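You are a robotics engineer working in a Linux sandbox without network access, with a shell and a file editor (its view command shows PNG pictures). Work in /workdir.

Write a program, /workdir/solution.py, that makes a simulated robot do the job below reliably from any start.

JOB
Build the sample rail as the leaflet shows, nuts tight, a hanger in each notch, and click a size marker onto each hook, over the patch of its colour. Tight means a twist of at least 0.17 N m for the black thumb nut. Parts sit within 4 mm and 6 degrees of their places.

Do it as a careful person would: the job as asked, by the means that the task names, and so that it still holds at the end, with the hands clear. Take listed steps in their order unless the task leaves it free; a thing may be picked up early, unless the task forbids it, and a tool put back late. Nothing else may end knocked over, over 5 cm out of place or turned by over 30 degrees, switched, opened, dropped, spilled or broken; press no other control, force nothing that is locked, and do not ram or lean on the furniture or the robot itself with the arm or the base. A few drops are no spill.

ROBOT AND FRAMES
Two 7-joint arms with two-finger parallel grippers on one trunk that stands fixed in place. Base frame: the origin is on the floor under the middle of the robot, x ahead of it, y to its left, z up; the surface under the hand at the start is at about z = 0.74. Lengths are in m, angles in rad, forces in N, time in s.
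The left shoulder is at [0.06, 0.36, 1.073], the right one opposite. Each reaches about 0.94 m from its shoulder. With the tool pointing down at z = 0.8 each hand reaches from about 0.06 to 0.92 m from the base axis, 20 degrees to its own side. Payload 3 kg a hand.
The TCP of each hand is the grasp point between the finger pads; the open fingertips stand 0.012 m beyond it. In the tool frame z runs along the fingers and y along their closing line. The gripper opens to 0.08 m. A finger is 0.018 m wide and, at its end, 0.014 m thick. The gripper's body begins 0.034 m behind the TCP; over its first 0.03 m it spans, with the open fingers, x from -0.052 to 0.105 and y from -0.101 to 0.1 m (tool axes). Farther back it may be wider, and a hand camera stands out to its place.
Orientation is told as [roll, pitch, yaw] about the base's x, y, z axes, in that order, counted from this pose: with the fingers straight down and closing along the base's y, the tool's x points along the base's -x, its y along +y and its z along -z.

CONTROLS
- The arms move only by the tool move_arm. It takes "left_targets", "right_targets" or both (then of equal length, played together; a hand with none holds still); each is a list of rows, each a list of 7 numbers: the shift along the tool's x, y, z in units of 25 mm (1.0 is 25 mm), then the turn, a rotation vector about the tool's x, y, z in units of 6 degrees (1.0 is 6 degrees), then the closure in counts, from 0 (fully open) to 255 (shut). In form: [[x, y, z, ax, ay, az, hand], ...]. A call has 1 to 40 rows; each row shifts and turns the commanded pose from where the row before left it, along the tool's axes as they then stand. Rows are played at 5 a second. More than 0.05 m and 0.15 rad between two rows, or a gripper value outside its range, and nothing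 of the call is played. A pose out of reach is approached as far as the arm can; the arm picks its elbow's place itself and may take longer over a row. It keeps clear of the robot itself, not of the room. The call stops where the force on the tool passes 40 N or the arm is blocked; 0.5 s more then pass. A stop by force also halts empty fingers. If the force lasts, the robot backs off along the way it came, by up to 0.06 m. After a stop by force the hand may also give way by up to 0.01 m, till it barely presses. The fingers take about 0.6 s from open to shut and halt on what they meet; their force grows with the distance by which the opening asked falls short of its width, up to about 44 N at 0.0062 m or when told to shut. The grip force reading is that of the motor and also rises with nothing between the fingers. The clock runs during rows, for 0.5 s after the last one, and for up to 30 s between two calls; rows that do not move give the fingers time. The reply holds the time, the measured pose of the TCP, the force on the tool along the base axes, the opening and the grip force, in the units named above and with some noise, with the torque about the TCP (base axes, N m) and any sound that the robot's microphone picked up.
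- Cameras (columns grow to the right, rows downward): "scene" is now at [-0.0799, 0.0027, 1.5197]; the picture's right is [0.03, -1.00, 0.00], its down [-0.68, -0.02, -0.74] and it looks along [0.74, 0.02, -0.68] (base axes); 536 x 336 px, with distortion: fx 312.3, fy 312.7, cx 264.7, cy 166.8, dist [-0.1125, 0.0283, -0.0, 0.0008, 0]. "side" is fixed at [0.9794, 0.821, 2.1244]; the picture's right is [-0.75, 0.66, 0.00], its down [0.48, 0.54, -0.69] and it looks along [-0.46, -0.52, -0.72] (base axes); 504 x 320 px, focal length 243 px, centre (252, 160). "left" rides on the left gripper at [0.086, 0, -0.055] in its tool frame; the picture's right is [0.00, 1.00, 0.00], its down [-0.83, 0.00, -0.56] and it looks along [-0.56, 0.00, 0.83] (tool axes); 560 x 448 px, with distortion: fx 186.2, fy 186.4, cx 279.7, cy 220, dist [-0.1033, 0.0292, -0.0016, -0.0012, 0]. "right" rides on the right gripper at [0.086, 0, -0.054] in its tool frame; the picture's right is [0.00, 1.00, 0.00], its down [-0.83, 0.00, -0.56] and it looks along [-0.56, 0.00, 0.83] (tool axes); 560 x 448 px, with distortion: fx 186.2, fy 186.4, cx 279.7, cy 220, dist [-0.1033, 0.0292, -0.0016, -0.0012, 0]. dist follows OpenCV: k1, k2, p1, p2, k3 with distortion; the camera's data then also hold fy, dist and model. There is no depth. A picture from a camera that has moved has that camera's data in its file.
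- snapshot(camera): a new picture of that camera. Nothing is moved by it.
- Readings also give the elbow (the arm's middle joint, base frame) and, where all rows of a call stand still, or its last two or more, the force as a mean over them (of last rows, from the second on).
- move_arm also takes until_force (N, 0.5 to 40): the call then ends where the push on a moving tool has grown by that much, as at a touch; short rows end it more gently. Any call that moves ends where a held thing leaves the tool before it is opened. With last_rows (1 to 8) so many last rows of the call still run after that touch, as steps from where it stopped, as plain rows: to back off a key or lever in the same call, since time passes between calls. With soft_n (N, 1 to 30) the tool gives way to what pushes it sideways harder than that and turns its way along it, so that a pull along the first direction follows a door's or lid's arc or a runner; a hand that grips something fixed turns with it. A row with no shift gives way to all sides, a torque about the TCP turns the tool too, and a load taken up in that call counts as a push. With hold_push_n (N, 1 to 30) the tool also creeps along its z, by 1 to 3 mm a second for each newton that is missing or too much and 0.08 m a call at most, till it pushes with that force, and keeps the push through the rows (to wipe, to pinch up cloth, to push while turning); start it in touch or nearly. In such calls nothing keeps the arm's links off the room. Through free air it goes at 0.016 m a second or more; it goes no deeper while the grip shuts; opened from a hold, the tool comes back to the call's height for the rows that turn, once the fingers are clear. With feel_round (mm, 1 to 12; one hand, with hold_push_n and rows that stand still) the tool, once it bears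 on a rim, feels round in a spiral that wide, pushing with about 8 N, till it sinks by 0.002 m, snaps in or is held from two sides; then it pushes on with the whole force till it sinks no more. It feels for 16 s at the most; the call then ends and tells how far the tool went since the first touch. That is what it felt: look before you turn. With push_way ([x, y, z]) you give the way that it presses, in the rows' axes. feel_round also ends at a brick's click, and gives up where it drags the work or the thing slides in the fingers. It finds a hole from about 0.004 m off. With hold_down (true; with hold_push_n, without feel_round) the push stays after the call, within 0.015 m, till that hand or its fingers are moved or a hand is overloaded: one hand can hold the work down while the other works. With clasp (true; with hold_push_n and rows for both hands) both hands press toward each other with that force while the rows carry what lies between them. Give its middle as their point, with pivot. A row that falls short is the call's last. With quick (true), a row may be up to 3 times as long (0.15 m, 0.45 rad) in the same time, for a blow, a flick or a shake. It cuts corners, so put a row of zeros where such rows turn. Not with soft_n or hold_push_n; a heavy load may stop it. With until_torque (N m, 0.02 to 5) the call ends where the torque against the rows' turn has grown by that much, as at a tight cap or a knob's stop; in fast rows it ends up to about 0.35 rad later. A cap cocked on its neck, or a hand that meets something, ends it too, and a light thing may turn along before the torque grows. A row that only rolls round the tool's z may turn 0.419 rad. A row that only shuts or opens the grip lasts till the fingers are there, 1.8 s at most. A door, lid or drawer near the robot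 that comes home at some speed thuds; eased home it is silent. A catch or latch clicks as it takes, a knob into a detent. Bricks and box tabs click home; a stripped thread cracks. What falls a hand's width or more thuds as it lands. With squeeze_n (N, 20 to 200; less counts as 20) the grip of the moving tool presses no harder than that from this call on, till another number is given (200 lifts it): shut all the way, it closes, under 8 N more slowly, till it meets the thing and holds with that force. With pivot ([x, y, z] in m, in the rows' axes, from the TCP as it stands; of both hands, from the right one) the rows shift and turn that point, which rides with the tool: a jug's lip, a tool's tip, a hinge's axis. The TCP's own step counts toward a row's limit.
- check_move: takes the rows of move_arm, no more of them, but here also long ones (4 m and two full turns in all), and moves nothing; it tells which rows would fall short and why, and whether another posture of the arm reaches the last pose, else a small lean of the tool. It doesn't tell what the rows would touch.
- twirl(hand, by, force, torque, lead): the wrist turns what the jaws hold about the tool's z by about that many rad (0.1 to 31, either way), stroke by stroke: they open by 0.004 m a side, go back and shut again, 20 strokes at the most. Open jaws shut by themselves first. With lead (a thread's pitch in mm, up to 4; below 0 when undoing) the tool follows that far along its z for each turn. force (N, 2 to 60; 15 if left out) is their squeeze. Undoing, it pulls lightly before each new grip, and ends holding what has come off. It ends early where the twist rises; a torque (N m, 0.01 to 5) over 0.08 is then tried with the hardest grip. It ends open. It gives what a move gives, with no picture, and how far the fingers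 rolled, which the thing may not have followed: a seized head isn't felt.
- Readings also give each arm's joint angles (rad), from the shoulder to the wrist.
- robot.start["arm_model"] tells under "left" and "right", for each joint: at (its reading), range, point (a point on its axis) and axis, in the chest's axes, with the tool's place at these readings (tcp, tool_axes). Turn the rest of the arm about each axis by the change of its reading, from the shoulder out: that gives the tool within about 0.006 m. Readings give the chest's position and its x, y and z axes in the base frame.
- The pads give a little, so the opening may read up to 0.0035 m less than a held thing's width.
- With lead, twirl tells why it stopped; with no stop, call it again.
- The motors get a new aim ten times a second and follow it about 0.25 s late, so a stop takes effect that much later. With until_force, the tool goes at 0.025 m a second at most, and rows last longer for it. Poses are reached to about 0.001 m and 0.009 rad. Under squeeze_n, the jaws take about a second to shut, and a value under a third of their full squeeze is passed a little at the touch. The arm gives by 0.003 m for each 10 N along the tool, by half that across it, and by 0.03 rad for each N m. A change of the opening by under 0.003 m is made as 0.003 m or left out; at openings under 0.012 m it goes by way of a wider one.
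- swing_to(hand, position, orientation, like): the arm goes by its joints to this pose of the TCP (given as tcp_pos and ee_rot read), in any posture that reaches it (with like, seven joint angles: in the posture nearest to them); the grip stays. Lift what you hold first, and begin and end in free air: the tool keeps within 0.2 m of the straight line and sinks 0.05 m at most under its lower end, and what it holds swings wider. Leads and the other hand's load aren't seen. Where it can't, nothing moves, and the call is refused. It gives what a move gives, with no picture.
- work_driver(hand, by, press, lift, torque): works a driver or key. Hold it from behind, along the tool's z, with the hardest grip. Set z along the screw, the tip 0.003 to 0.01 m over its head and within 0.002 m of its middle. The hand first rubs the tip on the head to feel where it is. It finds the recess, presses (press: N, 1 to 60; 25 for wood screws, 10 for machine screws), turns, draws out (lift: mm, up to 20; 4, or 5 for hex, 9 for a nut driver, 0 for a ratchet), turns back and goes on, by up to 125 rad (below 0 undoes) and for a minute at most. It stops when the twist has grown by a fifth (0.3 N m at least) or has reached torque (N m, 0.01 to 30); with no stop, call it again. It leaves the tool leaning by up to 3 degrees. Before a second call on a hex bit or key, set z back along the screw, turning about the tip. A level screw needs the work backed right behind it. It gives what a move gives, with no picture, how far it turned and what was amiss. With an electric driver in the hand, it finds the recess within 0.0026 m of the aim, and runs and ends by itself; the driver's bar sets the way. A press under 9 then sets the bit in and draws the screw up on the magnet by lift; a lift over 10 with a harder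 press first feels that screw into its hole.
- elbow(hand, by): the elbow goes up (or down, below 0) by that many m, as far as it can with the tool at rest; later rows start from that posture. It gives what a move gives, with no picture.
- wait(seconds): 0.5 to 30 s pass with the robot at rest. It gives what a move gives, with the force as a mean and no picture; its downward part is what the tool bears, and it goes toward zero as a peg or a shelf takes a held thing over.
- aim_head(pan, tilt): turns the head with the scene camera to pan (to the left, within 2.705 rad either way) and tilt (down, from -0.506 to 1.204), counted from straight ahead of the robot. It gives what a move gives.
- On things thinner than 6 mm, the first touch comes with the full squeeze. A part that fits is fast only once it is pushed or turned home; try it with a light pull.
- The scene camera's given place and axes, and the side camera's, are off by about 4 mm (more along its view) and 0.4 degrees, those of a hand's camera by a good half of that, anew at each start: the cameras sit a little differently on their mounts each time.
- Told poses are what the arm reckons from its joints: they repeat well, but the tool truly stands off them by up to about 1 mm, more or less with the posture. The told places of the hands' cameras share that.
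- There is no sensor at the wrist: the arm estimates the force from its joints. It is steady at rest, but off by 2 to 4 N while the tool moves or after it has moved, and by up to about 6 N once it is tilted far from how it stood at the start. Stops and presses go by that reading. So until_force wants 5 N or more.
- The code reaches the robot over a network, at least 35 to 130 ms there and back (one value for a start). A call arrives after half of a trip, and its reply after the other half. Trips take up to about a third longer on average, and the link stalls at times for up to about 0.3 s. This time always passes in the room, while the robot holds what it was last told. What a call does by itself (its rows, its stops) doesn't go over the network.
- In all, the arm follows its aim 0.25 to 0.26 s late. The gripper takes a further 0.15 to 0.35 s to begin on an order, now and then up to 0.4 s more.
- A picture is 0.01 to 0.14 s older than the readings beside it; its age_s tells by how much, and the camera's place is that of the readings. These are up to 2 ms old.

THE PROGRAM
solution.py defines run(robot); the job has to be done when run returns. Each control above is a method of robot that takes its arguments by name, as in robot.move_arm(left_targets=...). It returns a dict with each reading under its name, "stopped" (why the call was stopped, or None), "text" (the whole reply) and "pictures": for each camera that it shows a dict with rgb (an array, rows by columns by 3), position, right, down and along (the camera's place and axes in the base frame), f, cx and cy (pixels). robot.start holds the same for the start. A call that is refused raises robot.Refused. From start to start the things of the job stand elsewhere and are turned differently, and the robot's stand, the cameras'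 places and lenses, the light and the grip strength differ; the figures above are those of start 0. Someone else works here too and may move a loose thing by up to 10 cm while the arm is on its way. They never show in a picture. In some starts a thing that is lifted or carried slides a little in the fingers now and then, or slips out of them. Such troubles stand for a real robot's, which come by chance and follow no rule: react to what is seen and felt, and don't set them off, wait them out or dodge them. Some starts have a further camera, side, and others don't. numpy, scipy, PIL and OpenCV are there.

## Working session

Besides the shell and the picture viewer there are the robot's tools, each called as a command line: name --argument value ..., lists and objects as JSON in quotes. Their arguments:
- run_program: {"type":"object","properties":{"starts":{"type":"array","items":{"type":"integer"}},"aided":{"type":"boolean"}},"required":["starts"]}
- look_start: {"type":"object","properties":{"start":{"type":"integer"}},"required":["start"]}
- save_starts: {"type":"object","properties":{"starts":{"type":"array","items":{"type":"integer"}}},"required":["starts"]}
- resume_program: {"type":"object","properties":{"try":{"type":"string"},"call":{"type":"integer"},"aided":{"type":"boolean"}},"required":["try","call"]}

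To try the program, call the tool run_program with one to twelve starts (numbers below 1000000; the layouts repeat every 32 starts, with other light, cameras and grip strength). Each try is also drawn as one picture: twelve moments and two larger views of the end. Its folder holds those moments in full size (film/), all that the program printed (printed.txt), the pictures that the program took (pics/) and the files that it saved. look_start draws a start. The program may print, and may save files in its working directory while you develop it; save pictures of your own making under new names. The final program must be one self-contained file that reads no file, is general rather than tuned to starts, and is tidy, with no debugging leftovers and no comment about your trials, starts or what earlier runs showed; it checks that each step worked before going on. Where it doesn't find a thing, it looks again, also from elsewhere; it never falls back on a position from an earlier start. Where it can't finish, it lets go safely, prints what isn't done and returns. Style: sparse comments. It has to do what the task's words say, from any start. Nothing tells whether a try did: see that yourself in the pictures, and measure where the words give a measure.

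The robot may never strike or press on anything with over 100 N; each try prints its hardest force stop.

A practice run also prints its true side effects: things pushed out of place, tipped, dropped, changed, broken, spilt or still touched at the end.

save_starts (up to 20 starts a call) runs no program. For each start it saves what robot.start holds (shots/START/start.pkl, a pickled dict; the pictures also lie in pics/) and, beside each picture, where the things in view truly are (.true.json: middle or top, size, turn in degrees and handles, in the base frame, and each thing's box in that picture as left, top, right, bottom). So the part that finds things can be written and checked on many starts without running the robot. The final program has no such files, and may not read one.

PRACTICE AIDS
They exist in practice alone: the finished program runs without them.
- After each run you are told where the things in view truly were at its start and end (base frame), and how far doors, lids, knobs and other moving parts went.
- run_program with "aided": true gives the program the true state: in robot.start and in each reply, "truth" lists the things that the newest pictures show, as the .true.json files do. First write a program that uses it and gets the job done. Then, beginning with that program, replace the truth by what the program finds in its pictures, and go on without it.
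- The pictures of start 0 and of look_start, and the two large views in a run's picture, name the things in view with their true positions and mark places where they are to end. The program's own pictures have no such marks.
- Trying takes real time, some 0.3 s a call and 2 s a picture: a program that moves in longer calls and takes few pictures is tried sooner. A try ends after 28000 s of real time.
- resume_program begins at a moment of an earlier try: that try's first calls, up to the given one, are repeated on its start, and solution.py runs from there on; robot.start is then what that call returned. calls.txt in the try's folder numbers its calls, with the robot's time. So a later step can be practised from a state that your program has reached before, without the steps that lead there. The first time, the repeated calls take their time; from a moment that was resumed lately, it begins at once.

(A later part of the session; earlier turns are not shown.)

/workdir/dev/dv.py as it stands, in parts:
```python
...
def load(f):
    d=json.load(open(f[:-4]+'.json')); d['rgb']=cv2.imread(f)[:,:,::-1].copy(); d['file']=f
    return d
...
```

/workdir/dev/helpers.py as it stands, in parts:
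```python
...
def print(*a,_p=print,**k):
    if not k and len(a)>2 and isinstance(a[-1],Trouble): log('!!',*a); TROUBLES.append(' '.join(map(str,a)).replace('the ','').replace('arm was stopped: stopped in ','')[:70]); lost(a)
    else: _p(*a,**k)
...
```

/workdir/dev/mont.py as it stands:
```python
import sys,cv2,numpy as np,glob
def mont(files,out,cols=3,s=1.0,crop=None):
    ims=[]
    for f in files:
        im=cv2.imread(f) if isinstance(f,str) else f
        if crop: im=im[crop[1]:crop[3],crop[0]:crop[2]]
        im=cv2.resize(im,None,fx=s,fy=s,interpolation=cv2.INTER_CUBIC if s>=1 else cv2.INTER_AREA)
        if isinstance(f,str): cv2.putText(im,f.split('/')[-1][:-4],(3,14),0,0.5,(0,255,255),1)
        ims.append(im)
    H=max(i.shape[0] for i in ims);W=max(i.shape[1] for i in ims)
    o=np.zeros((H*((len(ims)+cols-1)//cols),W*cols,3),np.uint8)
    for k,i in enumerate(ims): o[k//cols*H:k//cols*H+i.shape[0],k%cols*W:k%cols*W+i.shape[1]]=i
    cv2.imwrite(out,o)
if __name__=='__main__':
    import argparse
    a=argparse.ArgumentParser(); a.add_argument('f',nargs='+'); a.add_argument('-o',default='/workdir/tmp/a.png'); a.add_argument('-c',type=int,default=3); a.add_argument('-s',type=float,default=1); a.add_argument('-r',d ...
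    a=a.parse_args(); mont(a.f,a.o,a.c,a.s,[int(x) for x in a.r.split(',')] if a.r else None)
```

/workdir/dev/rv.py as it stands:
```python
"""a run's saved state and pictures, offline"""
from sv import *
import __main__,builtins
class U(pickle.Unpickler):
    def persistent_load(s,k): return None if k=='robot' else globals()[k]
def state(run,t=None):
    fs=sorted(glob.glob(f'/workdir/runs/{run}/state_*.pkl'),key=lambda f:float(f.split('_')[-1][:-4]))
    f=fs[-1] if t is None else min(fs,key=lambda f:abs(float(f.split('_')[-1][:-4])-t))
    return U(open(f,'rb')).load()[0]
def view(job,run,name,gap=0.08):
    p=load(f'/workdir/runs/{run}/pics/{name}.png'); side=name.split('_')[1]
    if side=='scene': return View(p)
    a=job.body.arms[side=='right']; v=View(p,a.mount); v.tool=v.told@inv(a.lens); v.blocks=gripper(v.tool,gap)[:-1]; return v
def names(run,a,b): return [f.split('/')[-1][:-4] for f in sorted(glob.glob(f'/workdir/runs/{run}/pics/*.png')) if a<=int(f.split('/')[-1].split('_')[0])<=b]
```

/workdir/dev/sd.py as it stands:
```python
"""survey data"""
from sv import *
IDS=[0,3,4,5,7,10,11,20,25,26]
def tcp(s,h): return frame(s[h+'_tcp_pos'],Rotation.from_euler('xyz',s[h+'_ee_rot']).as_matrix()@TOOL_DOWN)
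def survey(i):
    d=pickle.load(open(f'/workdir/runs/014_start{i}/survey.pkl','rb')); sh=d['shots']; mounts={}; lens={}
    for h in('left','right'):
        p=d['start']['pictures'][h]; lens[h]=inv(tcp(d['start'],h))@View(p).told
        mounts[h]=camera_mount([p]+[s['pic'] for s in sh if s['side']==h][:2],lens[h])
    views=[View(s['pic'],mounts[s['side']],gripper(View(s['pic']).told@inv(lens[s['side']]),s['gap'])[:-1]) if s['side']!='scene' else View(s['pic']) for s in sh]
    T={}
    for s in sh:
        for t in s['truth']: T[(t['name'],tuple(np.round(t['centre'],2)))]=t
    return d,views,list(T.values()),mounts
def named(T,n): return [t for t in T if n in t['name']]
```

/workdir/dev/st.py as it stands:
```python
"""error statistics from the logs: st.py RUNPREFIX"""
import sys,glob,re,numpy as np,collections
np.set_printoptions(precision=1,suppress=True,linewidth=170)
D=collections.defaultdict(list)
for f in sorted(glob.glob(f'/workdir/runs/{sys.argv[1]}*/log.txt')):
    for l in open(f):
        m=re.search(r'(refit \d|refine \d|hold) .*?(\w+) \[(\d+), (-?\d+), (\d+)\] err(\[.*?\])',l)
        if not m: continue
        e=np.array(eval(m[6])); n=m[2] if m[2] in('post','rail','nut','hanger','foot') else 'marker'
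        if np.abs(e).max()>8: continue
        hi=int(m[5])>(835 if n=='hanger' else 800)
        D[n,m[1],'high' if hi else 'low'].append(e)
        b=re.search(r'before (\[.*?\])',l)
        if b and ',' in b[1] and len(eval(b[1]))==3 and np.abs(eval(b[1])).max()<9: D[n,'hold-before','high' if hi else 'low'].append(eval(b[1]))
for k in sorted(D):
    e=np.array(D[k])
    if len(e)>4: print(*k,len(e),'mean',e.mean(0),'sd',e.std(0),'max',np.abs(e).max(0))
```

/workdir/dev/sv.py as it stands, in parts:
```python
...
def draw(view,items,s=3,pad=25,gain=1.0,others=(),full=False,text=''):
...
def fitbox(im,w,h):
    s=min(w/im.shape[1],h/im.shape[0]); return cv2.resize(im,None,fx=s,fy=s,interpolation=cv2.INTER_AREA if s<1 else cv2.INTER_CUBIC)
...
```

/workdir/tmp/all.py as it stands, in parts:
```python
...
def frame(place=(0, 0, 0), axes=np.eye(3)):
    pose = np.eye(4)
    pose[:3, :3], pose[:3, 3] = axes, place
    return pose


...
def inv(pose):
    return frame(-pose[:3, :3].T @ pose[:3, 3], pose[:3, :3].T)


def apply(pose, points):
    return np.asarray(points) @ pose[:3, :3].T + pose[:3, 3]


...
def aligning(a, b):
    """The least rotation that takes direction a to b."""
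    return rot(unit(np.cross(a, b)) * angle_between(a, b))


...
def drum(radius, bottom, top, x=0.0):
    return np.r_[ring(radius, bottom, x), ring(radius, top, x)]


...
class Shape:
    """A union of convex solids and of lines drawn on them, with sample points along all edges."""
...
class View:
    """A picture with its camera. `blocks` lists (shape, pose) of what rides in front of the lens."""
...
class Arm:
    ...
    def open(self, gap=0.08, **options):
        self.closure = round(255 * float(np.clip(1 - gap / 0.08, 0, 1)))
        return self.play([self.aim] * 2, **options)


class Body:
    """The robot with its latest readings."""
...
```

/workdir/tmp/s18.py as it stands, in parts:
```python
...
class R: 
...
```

```bash
cd /workdir && for f in runs/019*/log.txt; do awk -v r=$(basename $(dirname $f) | sed 's/019_start//') '/== /{st=$3 $4} / hold /{h=$0; sub(/.*err/,"err",h)} /move_arm \[/{w=$0; sub(/.*first touch:/,"FEEL",w); fe=fe w} / lower /{l=$0; sub(/.*lower/,"",l); sub(/\].*/,"]",l); if(fe!=""||l~/False/) print r,st,l,fe,h; fe=""}' $f; done | cut -c1-210; grep -h " lower True" runs/019*/log.txt | wc -l
```

```text
101 nut1  True [ 1.9 -0.2 -0.9] FEEL [0.0011, -0.0004, -0.0053]', 'stopped in row 2 (right hand): it sank and bears again, or is held from two sides; the commanded pose is now the measured one'] stopped in row 
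130 railcpu25  False [-0.5  1.1 27.8] FEEL [-0.0009, 0.0003, 0.0]'] None err[-0.5, -2.5, 1.5] y-91.8 t2.1 /y88 t0 | before [-0.4, -1.2, -0.0]
130 railcpu25  False [-0.7  0.  28.7] FEEL [-0.0006, 0.0004, 0.0]'] None err[-0.9, -3.4, 2.2] y-91.3 t1.5 /y89 t0 | before [-0.8, -2.6, 1.8]
130 railcpu25  False [ 3.   1.5 27.3] FEEL [0.0014, 0.0007, 0.0]'] None err[-0.3, -2.6, 2.8] y-91.1 t2.4 /y89 t0 | before [-0.1, -1.6, 0.2]
130 railcpu25  False [ 1.6  1.9 28.2] FEEL [0.0005, 0.0012, 0.0001]'] None err[-0.5, -3.7, 2.7] y-90.9 t2.4 /y89 t1 | before [-0.5, -3.1, 1.0]
130 railcpu25  False [-1.1  2.5 27.1] FEEL [-0.001, 0.0008, 0.0]'] None err[-1.0, -2.4, 2.4] y-91.1 t2.4 /y89 t0 | before [-0.8, -1.5, -0.0]
130 railcpu25  False [ 0.6  0.6 28.4] FEEL [0.0005, 0.0009, 0.0]'] None err[-0.6, -3.1, 3.3] y-91.1 t2.1 /y89 t1 | before [-0.5, -2.4, 1.6]
130 railcpu25  False [-0.3  0.7 27.4] FEEL [-0.0004, 0.0005, 0.0]'] None err[-0.7, -3.1, 2.5] y-91.0 t2.0 /y89 t0 | before [-0.4, -1.9, -0.1]
130 railcpu25  False [ 1.   1.8 28. ] FEEL [0.0006, 0.001, 0.0]'] None err[-0.3, -3.0, 2.9] y-90.7 t2.4 /y89 t1 | before [-0.4, -2.5, 1.7]
134 nut1  False [1.7 1.5 6.7] FEEL [0.0006, 0.001, -0.0005]'] None err[0.5, -2.7, 1.2] y89.9 t2.5 /y15 t0 | before [0.5, -2.3, -0.9]
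134 nut1  False [0.8 1.2 7.2] FEEL [0.0008, 0.0008, 0.0]'] None err[0.3, -3.8, 1.0] y89.7 t5.0 /y22 t4 | before [0.3, -3.0, 0.5]
137 nut2  True [-1.5 -2.2  0.1] FEEL [-0.0013, -0.0023, -0.0004]'] None err[-0.5, -1.6, 0.6] y90.0 t1.5 /y-96 t0 | before [-0.6, -1.2, -0.4]
138 post1  False [-0.4  1.2 29.6] FEEL [0.0004, 0.0008, -0.001]'] None err[-0.2, 1.8, 0.4] y94.4 t0.3 /y4 t1 | before [0.3, 0.2, -0.1]
138 post1  True [-0.9  3.9 -0.9] FEEL [-0.0009, 0.0014, -0.0307]', 'stopped in row 2 (right hand): it sank and bears again, or is held from two sides; the commanded pose is now the measured one'] stopped in row
138 post2  False [ 0.5  0.  29.1] FEEL [0.0006, 0.0006, -0.0009]'] None err[-0.5, 3.1, 0.7] y94.8 t1.5 /y5 t0 | before [0.2, 0.5, 0.3]
138 post2  False [ 0.5  0.3 28.1] FEEL [0.0005, 0.0004, -0.0009]'] None err[-0.3, 2.3, -1.0] y94.6 t0.5 /y5 t3 | before [-0.6, 3.3, -1.1]
140 railcpu24  False [-0.4  1.  15.9] FEEL [-0.0007, 0.0001, 0.0]'] None err[0.2, -1.1, 3.9] y102.7 t1.0 /y103 t0 | before [0.0, -1.2, 0.3]
140 nut1  True [-0.4 -3.4  0.6] FEEL [-0.0008, -0.0041, -0.0061]', 'stopped in row 2 (right hand): it sank and bears again, or is held from two sides; the commanded pose is now the measured one'] stopped in row
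140 nut2  True [ 0.9 -0.3  0.5] FEEL [0.0009, -0.0001, -0.0003]'] None err[0.1, -0.7, 1.0] y89.9 t2.1 /y-8 t0 | before [0.1, -0.5, 0.8]
49
```

```bash
cd /workdir && grep -B4 -A0 "not down on\|not tight" runs/019_start13[145]/log.txt | cut -d- -f2- | cut -c1-190 | head -30; sed -n '/== post 2/,$p' runs/019_start141/log.txt | head -12 | cut -c1-260; sed -n '/== hanger 0/,$p' runs/019_start131/log.txt | head -12 | cut -c1-220
```

```text
839#342p73   twirl 7.348 8 None [] [0.671  0.174  0.9401]
899#343p73   twirl 11.118 7 None [] [0.6688 0.172  0.9393]
919#344p73   twirl 0.035 2 the twist at the wrist rose to the torque asked for ['stopped: the twist at the wrist rose to the torque asked for'] [0.6693 0.172  0.9394]
920#346p74   refine 1 s0.26  nut [670, 174, 934] err[0.6, -0.5, 4.8] y-0.1 t4.3 /y75 t0
 the nut is not down on the rail
-
462#214p54   twirl 17.453 7 None [] [ 0.621  -0.073   0.9409]
527#215p54   twirl 15.708 6 None [] [ 0.6176 -0.0724  0.9399]
565#216p54   twirl 4.8 4 the twist at the wrist rose to the torque asked for ['stopped: the twist at the wrist rose to the torque asked for'] [ 0.618  -0.0735  0.9401]
567#218p55   refine 1 s0.56  nut [618, -74, 932] err[-2.6, -2.4, 2.6] y0.0 t0.5 /y7 t0
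 the nut is not down on the rail
-
714#291p78   refit 2 s0.67  nut [613, 225, 934] err[-0.7, -0.2, -0.7] y0.0 t2.8 /y115 t0
789#298p78   twirl 19.024 7 None [] [0.6128 0.2238 0.9402]
851#299p78   twirl 13.107 6 None [] [0.6151 0.2231 0.9396]
879#300p78   twirl 0.768 3 the arm has no room for the strokes ['stopped: the arm has no room for the strokes'] [0.6132 0.224  0.9399]
 the nut is not tight: the arm has no room for the strokes
-
332#164p41   twirl 17.453 7 None [] [ 0.6246 -0.1097  0.9395]
395#165p41   twirl 15.708 6 None [] [ 0.6244 -0.1107  0.9392]
439#166p41   twirl 4.363 6 the twist at the wrist rose to the torque asked for ['stopped: the twist at the wrist rose to the torque asked for'] [ 0.6242 -0.11    0.9399]
440#168p42   refine 1 s0.53  nut [623, -113, 932] err[-1.3, -2.1, 2.9] y0.0 t0.4 /y131 t0
 the nut is not down on the rail
170#94p20 == post 2 cpu24 [0.2, 0.6]
180#99p22   refit 2 s0.70  foot [617, 7, 760] err[-0.3, -0.9, 0.5] y87.7 t0.0 /y88 t0
188#103p24   refit 2 s0.79  post [719, -300, 765] err[-0.7, -0.1, 0.0] y26.8 t90.0 /y-87 t90
188#103p24   refit 2 s0.70 c0.0 purple [732, -354, 756] err[-0.5, -0.8, 0.0] y51.1 t90.0 /y-128 t90
188#103p24   choose [0. 1. 0.] tilt-10 r[772, -298, 771] lean[0, -10] spin3 -> r[617, 155, 895] lean[-4, -100] spin-2 cpu0.3
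192#106p25   refine 3 s0.81  post [719, -300, 765] err[-0.7, -0.1, 0.0] y26.8 t90.0 /y-87 t90
197#109p25   grasp gap17.6 41.6 r[772, -297, 771] lean[1, -10] spin2
205#111p25    ['right hand out of reach, approached as far as the arm can: row 23 (row 23: joint 5, 7 at its end (1 is at the shoulder); short by 0.04 m and 0.017 rad)'] [[-2.4, 1.5, -3.3]]
205#111p25 !! post 2 - the right arm was stopped: out of reach
212#114p26   hold gap17.6 d[0.3, 0.0, 0.2][-0.0, -0.6, -0.1] post [719, -301, 795] err[-1.0, 0.3, -0.7] y1.2 t89.2 /y-87 t90 | before [-0.8, 0.4, 0.1]
226#120p26   swing right [0.049, -0.442, -0.365, 2.471, -0.169, 1.091, -0.206]
242#132p31 survey 0.547 foot[617, 7, 760] leaf[1040, 1, 870] boar[760, -280, 748] rack[769, 375, 744] hang[796, 289, 812] hang[786, 324, 811] hang[775, 358, 811] hang[744, 462, 813] hang[765, 393, 811] hang[754, 427, 813] post[720, -301, 765] rail[757, -203, 7
983#374p82 == hanger 0 cpu60 [0.6, -0.1]
990#379p84   refit 2 s0.50  rail [677, 26, 918] err[0.1, 1.0, 0.0] y93.5 t0.0 /y94 t0
990#379p84   choose [0. 1. 0.] tilt0 l[743, 255, 873] lean[0, 0] spin-1 -> l[683, -74, 941] lean[0, 0] spin-176 cpu0.1
994#382p85   refine 1 s0.75  hanger [742, 256, 811] err[-1.1, 0.7, -0.8] y-0.6 t0.1 /y-1 t0
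999#385p85   grasp gap6.5 27.6 l[742, 255, 873] lean[0, 0] spin-1
1000#386p85 !! hanger 0 - there is no clear way for the arm
1001#388p86   hold gap6.5 d[0.1, 0.0, -3.3][-0.1, -0.3, 0.0] hanger [742, 255, 844] err[-1.1, -0.1, 2.2] y-0.7 t0.3 /y-1 t0 | before [-1.2, -0.2, -1.2]
1004#390p86    ["stopped in row 5 (left hand): the force on the tool changed by as much as was asked; the commanded pose now lies on the row's line, as far along as the tool got"] [[0.8, 0.4, 0.2]]
1029#407p91 survey 0.597 foot[676, 24, 760] leaf[1079, 46, 870] boar[804, -281, 748] rack[743, 345, 744] hang[743, 256, 811] hang[743, 364, 812] hang[742, 397, 813] hang[744, 291, 811] hang[744, 436, 812] hang[744, 327, 
1046#411p93   refit 2 s0.49  rail [677, 26, 918] err[-0.0, 1.1, -0.1] y93.6 t0.0 /y94 t0
1046#411p93   choose [0. 1. 0.] tilt0 l[743, 256, 873] lean[0, 0] spin-1 -> l[683, -74, 940] lean[0, 0] spin-176 cpu0.1
1051#414p94   refine 1 s0.75  hanger [742, 256, 811] err[-1.3, -0.2, -0.8] y-0.5 t0.2 /y-1 t0
```

```bash
cd /workdir
grep -h -A4 "== post" runs/019*/log.txt | grep choose | sed 's/.*choose//; s/r\[[0-9, -]*\] lean[^>]*>//; s/cpu.*//' | sort | awk '{print}' | cut -c1-90 | head -30; sed -n '/== marker purple/,$p' runs/019_start137/log.txt | head -24 | cut -c1-200
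```

```text
 [-0. -1. -0.] tilt-10  r[620, 190, 895] lean[-2, -80] spin178 
 [-0. -1. -0.] tilt-10  r[662, 172, 895] lean[5, -80] spin183 
 [-0. -1. -0.] tilt-10  r[776, -64, 895] lean[-68, -42] spin122 
 [0. 1. 0.] tilt-10  r[617, 155, 895] lean[-4, -100] spin-2 
 [0. 1. 0.] tilt-10  r[652, 242, 895] lean[100, 10] spin95 
 [0. 1. 0.] tilt0  r[685, -126, 895] lean[90, 5] spin93 
 [0. 1. 0.] tilt10  r[610, -146, 895] lean[80, -4] spin87 
 [0. 1. 0.] tilt10  r[614, 224, 895] lean[78, 16] spin102 
 [0. 1. 0.] tilt10  r[616, -110, 895] lean[80, -2] spin89 
 [0. 1. 0.] tilt10  r[619, -231, 895] lean[80, -2] spin88 
 [0. 1. 0.] tilt10  r[621, -78, 895] lean[80, 2] spin92 
 [0. 1. 0.] tilt10  r[624, -115, 895] lean[80, 3] spin92 
 [0. 1. 0.] tilt10  r[625, -113, 895] lean[80, 4] spin93 
 [0. 1. 0.] tilt10  r[628, 81, 895] lean[80, 6] spin95 
 [0. 1. 0.] tilt10  r[650, -213, 895] lean[80, 6] spin94 
 [0. 1. 0.] tilt10  r[671, 181, 895] lean[80, -2] spin89 
 [0. 1. 0.] tilt10  r[677, -64, 895] lean[78, 17] spin103 
 [0. 1. 0.] tilt10  r[683, -51, 895] lean[80, 9] spin96 
 [0. 1. 0.] tilt20  r[613, 182, 895] lean[70, 3] spin92 
 [0. 1. 0.] tilt20  r[614, 215, 895] lean[70, 2] spin91 
 [0. 1. 0.] tilt20  r[615, 179, 895] lean[70, 2] spin92 
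 [0. 1. 0.] tilt20  r[627, 63, 895] lean[70, -2] spin88 
 [0. 1. 0.] tilt20  r[629, 178, 895] lean[60, 37] spin122 
1450#570p123 == marker purple cpu71 [-0.2, 0.7]
1457#574p125   refit 2 s0.59 c0.0 purple [857, -391, 756] err[-0.5, 0.3, 0.0] y169.6 t90.0 /y169 t90
1462#576p126   refit 3 s0.61 c0.4 purple [857, -391, 756] err[-0.3, 0.1, 0.0] y169.7 t90.0 /y169 t90
1462#576p126   choose [0. 0. 1.] tilt-10 r[857, -389, 763] lean[-2, -10] spin-10 -> r[726, -237, 765] lean[0, -5] spin-0 cpu0.6
1469#579p127   refine 4 s0.62 c0.4 purple [857, -391, 756] err[-0.3, 0.2, 0.0] y169.4 t90.0 /y169 t90
1474#582p127   grasp gap19.1 41.7 r[857, -390, 764] lean[-2, -10] spin-11
1477#585p128   hold gap19.1 d[-0.7, 0.0, -0.3][-0.0, 1.1, 0.0] purple [725, -239, 788] err[0.1, -1.5, -0.4] y179.8 t90.3 /y180 t90 | before [-0.6, -1.5, -0.7]
1490#594p130   refit 2 s0.59 c0.0 purple [725, -237, 756] err[-0.5, -0.0, 0.0] y0.1 t90.0 /y-180 t90
1494#596p131   refit 3 s0.62 c0.4 purple [725, -237, 756] err[-0.4, -0.1, 0.0] y0.1 t90.0 /y-180 t90
1494#596p131   choose [0. 0. 1.] tilt10 r[725, -235, 763] lean[0, 10] spin0 -> r[626, -277, 765] lean[0, 5] spin0 cpu1.2
1502#599p132   refine 4 s0.65 c0.4 purple [725, -237, 756] err[-0.5, 0.0, 0.0] y0.3 t90.0 /y-180 t90
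1506#602p132   grasp gap19.1 42.1 r[725, -235, 764] lean[0, 10] spin0
1509#605p133   hold gap19.1 d[-0.2, 0.1, -0.3][-0.0, 2.8, 0.0] purple [626, -279, 789] err[-0.6, -1.2, 0.1] y-0.4 t90.3 /y180 t90 | before [-0.8, -1.2, -0.2]
1522#614p135   refit 2 s0.59 c0.0 purple [627, -277, 756] err[-0.8, -0.1, 0.0] y-0.4 t90.0 /y180 t90
1527#616p136   refit 3 s0.59 c0.4 purple [627, -277, 756] err[-0.6, -0.2, 0.0] y179.9 t90.0 /y180 t90
1527#616p136   choose [0. 0. 1.] tilt10 r[627, -275, 763] lean[0, 10] spin-0 -> r[626, -277, 765] lean[0, 5] spin0 cpu0.6
1534#619p137   refine 4 s0.63 c0.4 purple [627, -277, 756] err[-0.6, -0.1, 0.0] y179.9 t90.0 /y180 t90
1538#622p137   grasp gap19.4 41.8 r[627, -275, 763] lean[0, 10] spin-0
1541#625p138   hold gap19.4 d[-0.1, 0.1, -0.6][0.0, 2.3, 0.0] purple [626, -279, 788] err[-0.5, -1.7, 0.2] y179.8 t89.7 /y180 t90 | before [-0.7, -1.8, -0.3]
1553#634p140   refit 2 s0.62 c0.0 purple [627, -278, 756] err[-0.1, -0.5, 0.0] y179.9 t90.0 /y-180 t90
1558#636p141   refit 3 s0.61 c0.4 purple [627, -278, 756] err[-0.0, -0.7, 0.0] y-0.3 t90.0 /y-180 t90
1558#636p141   choose [0. 0. 1.] tilt10 r[627, -276, 763] lean[0, 10] spin-0 -> r[626, -277, 765] lean[0, 5] spin0 cpu0.7
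1564#639p142   refine 4 s0.62 c0.4 purple [627, -277, 756] err[-0.1, -0.5, 0.0] y0.0 t90.0 /y-180 t90
1569#642p142   grasp gap19.1 41.7 r[627, -276, 763] lean[0, 10] spin-0
```

```bash
cd /workdir && sed -n '/== marker orange/,/== marker red/p' runs/019_start136/log.txt | grep -v "refi.*4 s\|survey" | tail -32 | cut -c1-215
```

```text
1177#502p112    ['stopped in row 7 (right hand): the arm was blocked; the commanded pose is now the measured one'] [[1.2, -0.7, 1.0]]
1177#502p112 !! marker orange - the right arm was stopped: stopped in row 7 (right hand): the arm was blocked; the commanded pose is now the measured one
1218#520p119   refit 2 s0.61 c0.0 orange [704, -281, 756] err[-0.3, -0.4, 0.0] y0.5 t90.0 /y-180 t90
1222#522p120   refit 3 s0.62 c0.4 orange [704, -281, 756] err[0.2, -0.3, 0.0] y-179.3 t90.0 /y-180 t90
1222#522p120   choose [1. 0. 0.] tilt40 r[704, -279, 765] lean[-40, -1] spin91 -> r[707, -280, 766] lean[0, -30] spin-0 cpu1.5
1228#524p120    ['stopped in row 7 (right hand): the arm was blocked (forearm on something outside); the commanded pose is now the measured one'] [[2.7, -1.1, 1.6]]
1228#524p120 !! marker orange - the right arm was stopped: stopped in row 7 (right hand): the arm was blocked (forearm on something outside); the commanded pose is now the measured one
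1268#542p127   refit 2 s0.62 c0.0 orange [704, -281, 756] err[-0.3, -0.3, 0.0] y0.3 t90.0 /y-180 t90
1272#544p128   refit 3 s0.60 c0.4 orange [704, -281, 756] err[0.1, -0.2, 0.0] y1.1 t90.0 /y-180 t90
1272#544p128   choose [-1. -0. -0.] tilt40 r[704, -279, 765] lean[-40, -1] spin91 -> r[707, -280, 766] lean[0, -30] spin-0 cpu1.4
1282#550p129   grasp gap27.7 30.7 r[702, -274, 763] lean[-40, -1] spin91
1288#553p130   hold gap27.7 d[-1.2, 0.0, 0.4][-0.0, -0.6, 0.0] orange [715, -276, 788] err[0.8, 0.1, -0.1] y-89.3 t19.6 /y91 t20 | before [-0.4, 0.1, -0.3]
1301#562p132   refit 2 s0.53 c0.8 orange [708, -281, 757] err[-0.7, -0.7, -0.6] y90.6 t10.5 /y90 t0
1301#562p132   choose [1. 0. 0.] tilt0 r[708, -281, 763] lean[1, 0] spin1 -> r[623, -18, 945] lean[10, 0] spin93 cpu0.1
1305#565p133   refine 3 s0.65 c0.8 orange [709, -281, 757] err[-0.2, -0.8, -0.8] y89.9 t1.9 /y90 t0
1310#568p133   grasp gap27.7 31.4 r[709, -280, 764] lean[0, 0] spin-0
1315#571p134   hold gap27.7 d[-0.8, 0.0, -0.6][-0.0, -0.0, 0.0] orange [624, -16, 991] err[0.5, 1.3, -0.4] y-177.2 t0.6 /y-177 t2 | before [0.6, 0.5, -1.0]
1315#571p134   refine 1 s0.46  hanger [625, -17, 872] err[-2.6, -0.0, -0.9] y-177.9 t0.9 /y-177 t1
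1319#574p134    ["stopped in row 5 (right hand): the force on the tool changed by as much as was asked; the commanded pose now lies on the row's line, as far along as the tool got"] [[0.9, -0.8, 1.6]]
1326#581p134   press 19 [1.  0.4 6.1] [ 0.3 -2.   3.7] 
1326#581p134 !! marker orange - the marker does not go onto its hook
1333#584p135   hold gap27.7 d[-0.9, 0.0, 0.7][-0.0, 1.5, 0.0] orange [710, -282, 787] err[1.9, -0.1, -1.3] y90.0 t3.3 /y90 t1 | before [1.0, -0.1, -0.6]
1411#618p148   refit 2 s0.61 c0.7 orange [708, -281, 757] err[-0.2, 0.3, -0.7] y88.1 t2.4 /y89 t0
1411#618p148   choose [1. 0. 0.] tilt0 r[708, -281, 763] lean[-1, 0] spin-2 -> r[624, -17, 945] lean[2, -1] spin92 cpu0.1
1414#621p149   refine 3 s0.64 c0.7 orange [708, -281, 758] err[-0.5, 0.2, 0.0] y88.9 t0.0 /y89 t0
1419#624p149   grasp gap27.7 31.3 r[708, -281, 763] lean[0, 0] spin-1
1425#627p150   hold gap27.7 d[-1.2, 0.0, 0.1][-0.0, 1.9, 0.0] orange [625, -16, 990] err[0.5, 1.2, -0.4] y-177.8 t1.7 /y-178 t1 | before [0.5, -0.1, -0.3]
1425#627p150   refine 1 s0.53  hanger [626, -17, 872] err[-0.0, 0.1, 0.5] y-176.7 t0.0 /y-177 t0
1434#636p150    ['heard: snap'] [[-0.9, -3.4, 18.4]]
1435#637p150   press 19 [ 0.9  0.7 -0.2] [ 1.5 -4.   5.3] heard: snap
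1439#641p151   refine 1 s0.69 c0.7 orange [627, -15, 939] err[0.1, 1.8, -1.5] y-177.6 t3.3 /y-177 t0
1440#642p151 == marker red cpu133 [-0.6, 0.6]
```

```bash
cd /workdir && sed -n '/== marker yellow/,/== marker blue/p' runs/019_start101/log.txt | grep "!!\|==\|press\|hanger \[\|choose\|heard" | grep -v survey | cut -c1-175 | sed 's/the commanded pose.*//; s/ cpu.*//' | tail -34; sed -n '/== nut 2/,/SKIP/p' runs/019_start138/log.txt | tail -5 | cut -c1-500
```

```text
1194#544p117   refine 1 s0.83  hanger [660, 163, 873] err[-1.1, 0.0, 0.9] y6.6 t1.1 /y6 t0
1205#555p117   press 19 [1.1 1.1 1.2] [-1.6 -0.5  1.8] 
1217#566p117    ['heard: snap'] [[-1.7, -0.8, 21.4]]
1218#567p117   press 30 [ 0.5 -0.2 -0.8] [-1.7  0.2  0.7] heard: snap
1222#571p118 == marker red
1229#575p120   choose [1. 0. 0.] tilt-30 r[859, -323, 765] lean[-1, -30] spin-2 -> r[655, -252, 765] lean[-32, 32] spin45
1245#585p122 !! marker red - the right arm was stopped: stopped in row 2 (right hand): the arm was blocked (forearm on something outside); 
1295#611p131   choose [1. 0. 0.] tilt-30 r[858, -323, 765] lean[-1, -30] spin-1 -> r[655, -252, 765] lean[-32, 32] spin45
1311#621p133 !! marker red - the right arm was stopped: stopped in row 2 (right hand): the arm was blocked (forearm on something outside); 
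1361#647p142   choose [1. 0. 0.] tilt-30 r[858, -322, 765] lean[0, -30] spin-0 -> r[655, -252, 765] lean[-32, 32] spin45
1392#668p147   choose [1. 0. 0.] tilt40 r[672, -240, 765] lean[-28, 28] spin45 -> r[755, -232, 766] lean[0, -30] spin-0
1418#686p151   choose [-0. -1. -0.] tilt0 r[756, -232, 764] lean[0, 0] spin89 -> r[666, 124, 946] lean[0, 1] spin6
1435#695p153   refine 1 s0.82  hanger [666, 124, 874] err[-0.5, 1.1, 1.5] y7.1 t0.7 /y7 t0
1443#703p153    ['heard: snap'] [[-2.9, -2.0, 16.8]]
1444#704p153   press 19 [ 1.1  0.2 -0.2] [-1.6  0.8  1.7] heard: snap
1449#709p154 == marker purple
1458#715p157   choose [-1. -0. -0.] tilt-30 r[713, -291, 765] lean[8, 29] spin165 -> r[655, -252, 765] lean[-32, 32] spin45
1492#733p161   choose [-0. -1. -0.] tilt0 r[650, -257, 764] lean[0, 0] spin-44 -> r[670, 85, 946] lean[0, 0] spin7
1505#742p163   refine 1 s0.69  hanger [668, 92, 874] err[-19.5, -2.4, -4.1] y14.3 t0.7 /y13 t2
1519#756p163   press 19 [-0.5  0.1  5.2] [-1.4  1.6  0.2] 
1519#756p163 !! marker purple - the marker does not go onto its hook
1565#780p171   choose [-1. -0. -0.] tilt0 r[650, -257, 764] lean[0, 0] spin46 -> r[669, 91, 947] lean[0, 1] spin104
1579#789p173   refine 1 s0.44  hanger [669, 89, 874] err[-17.5, -1.3, 2.3] y11.3 t2.0 /y11 t0
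1591#801p173   press 19 [1.3 0.5 5.6] [-1.9  1.   1.2] 
1591#801p173 !! marker purple - the marker does not go onto its hook
1636#825p181   choose [1. 0. 0.] tilt0 r[650, -257, 764] lean[0, 0] spin47 -> r[668, 91, 947] lean[-2, 0] spin101
1650#834p183   refine 1 s0.41  hanger [668, 89, 875] err[-18.0, -0.9, 3.0] y11.4 t2.7 /y11 t0
1660#843p183   press 19 [0.8 0.1 4.8] [-0.6  1.2  1.4] 
1664#846p183    ['heard: thud, thud, thud, thud'] [[-1.4, 0.8, -0.3]]
1681#863p183   press 30 [  0.7   0.7 -20. ] [-2.1  1.1  3.9] heard: thud, thud, thud, thud
1684#865p183 !! marker purple - the marker did not click
1732#892p194 !! marker purple - no purple is to be seen
1732#892p194 !! SKIP marker purple
1751#895p194 == marker blue
770#318p94   refit 2 s0.50  post [650, -208, 842] err[0.5, -1.2, -0.5] y-87.1 t0.5 /y4 t0
778#322p96   refit 2 s0.59  nut [874, -399, 750] err[-0.5, -0.8, -3.9] y0.0 t2.5 /y143 t180
778#322p96   refit 2 s0.61 c0.1 blue [895.3, -425.1, 756.0] y121.8 t90.0
778#322p96 !! nut 2 - no grip will do
778#322p96 !! SKIP nut 2
```

```bash
cd /workdir && python - <<'E'
import sys; sys.path.insert(0,'dev')
from rv import *
job=state('019_start136'); a=job.body.arms[1]; c=a.chain
print(np.round(apply(inv(c.tool),c.points)*1e3)); print(np.round(c.axes@c.tool[:3,:3],2)); print(c.low,c.high)
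E
ls runs/019_start136/film | head -20; python dev/mont.py runs/019_start136/film.png -c 1 -s 0.8
```

```text
[[ 485. -139.  -24.]
 [ 485. -139.  -24.]
 [ 517. -145. -338.]
 [ 438. -123. -346.]
 [  85.  -24. -207.]
 [  85.  -24. -207.]
 [   0.   -0. -100.]]
[[ 0.   -0.   -1.  ]
 [ 0.18  0.98 -0.  ]
 [ 0.1  -0.02 -0.99]
 [ 0.27  0.96  0.01]
 [-0.81  0.22  0.54]
 [ 0.27  0.96 -0.  ]
 [-0.   -0.    1.  ]]
[-2.8623 -1.7279 -2.8623  0.1047 -2.8623 -0.576  -3.6477] [2.8623 1.7279 2.8623 3.0369 2.8623 3.1241 2.0769]
00_0s.png
01_44s.png
02_98s.png
03_145s.png
04_232s.png
05_327s.png
06_759s.png
07_1020s.png
08_1201s.png
09_1360s.png
10_1617s.png
11_1789s.png
```

View /workdir/tmp/a.png

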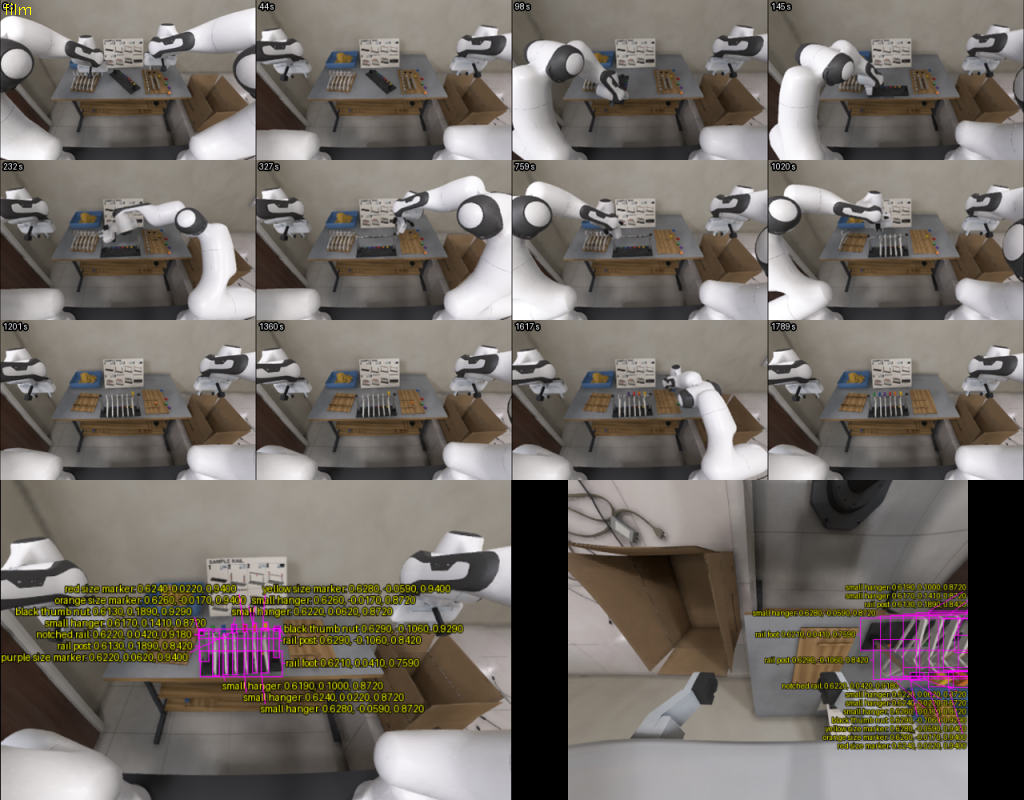

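```bash
cd /workdir && cat > tmp/r4.py <<'E'
import sys; sys.path.insert(0,'/workdir/dev')
from s18 import *
b=Body(R(0)); st=pickle.load(open('/workdir/shots/0/start.pkl','rb'))
W=Shape([np.r_[drum(55,-55,55),drum(45,-55,125)]],step=6); F=Shape([np.r_[drum(55,0,1),drum(62,380,390)]],step=8); H=Shape([drum(48,-262,-120)],step=6)
items=[]
for a in b.arms:
    P,A=a.chain.points,a.chain.axes
    items+=[(W,frame(P[5],aligning(Z,A[5]))),(F,frame(P[5],aligning(Z,P[3]-P[5]))),(H,a.pose)]
ims=[draw(View(st['pictures']['scene']),items,s=3,full=True)[100:600],fitbox(draw(View(st['pictures']['side']),items,s=5,pad=10),1600,600)]
mont(ims,'/workdir/tmp/a.png',1,.9)
E
python tmp/r4.py
```

```text
(no output)
```

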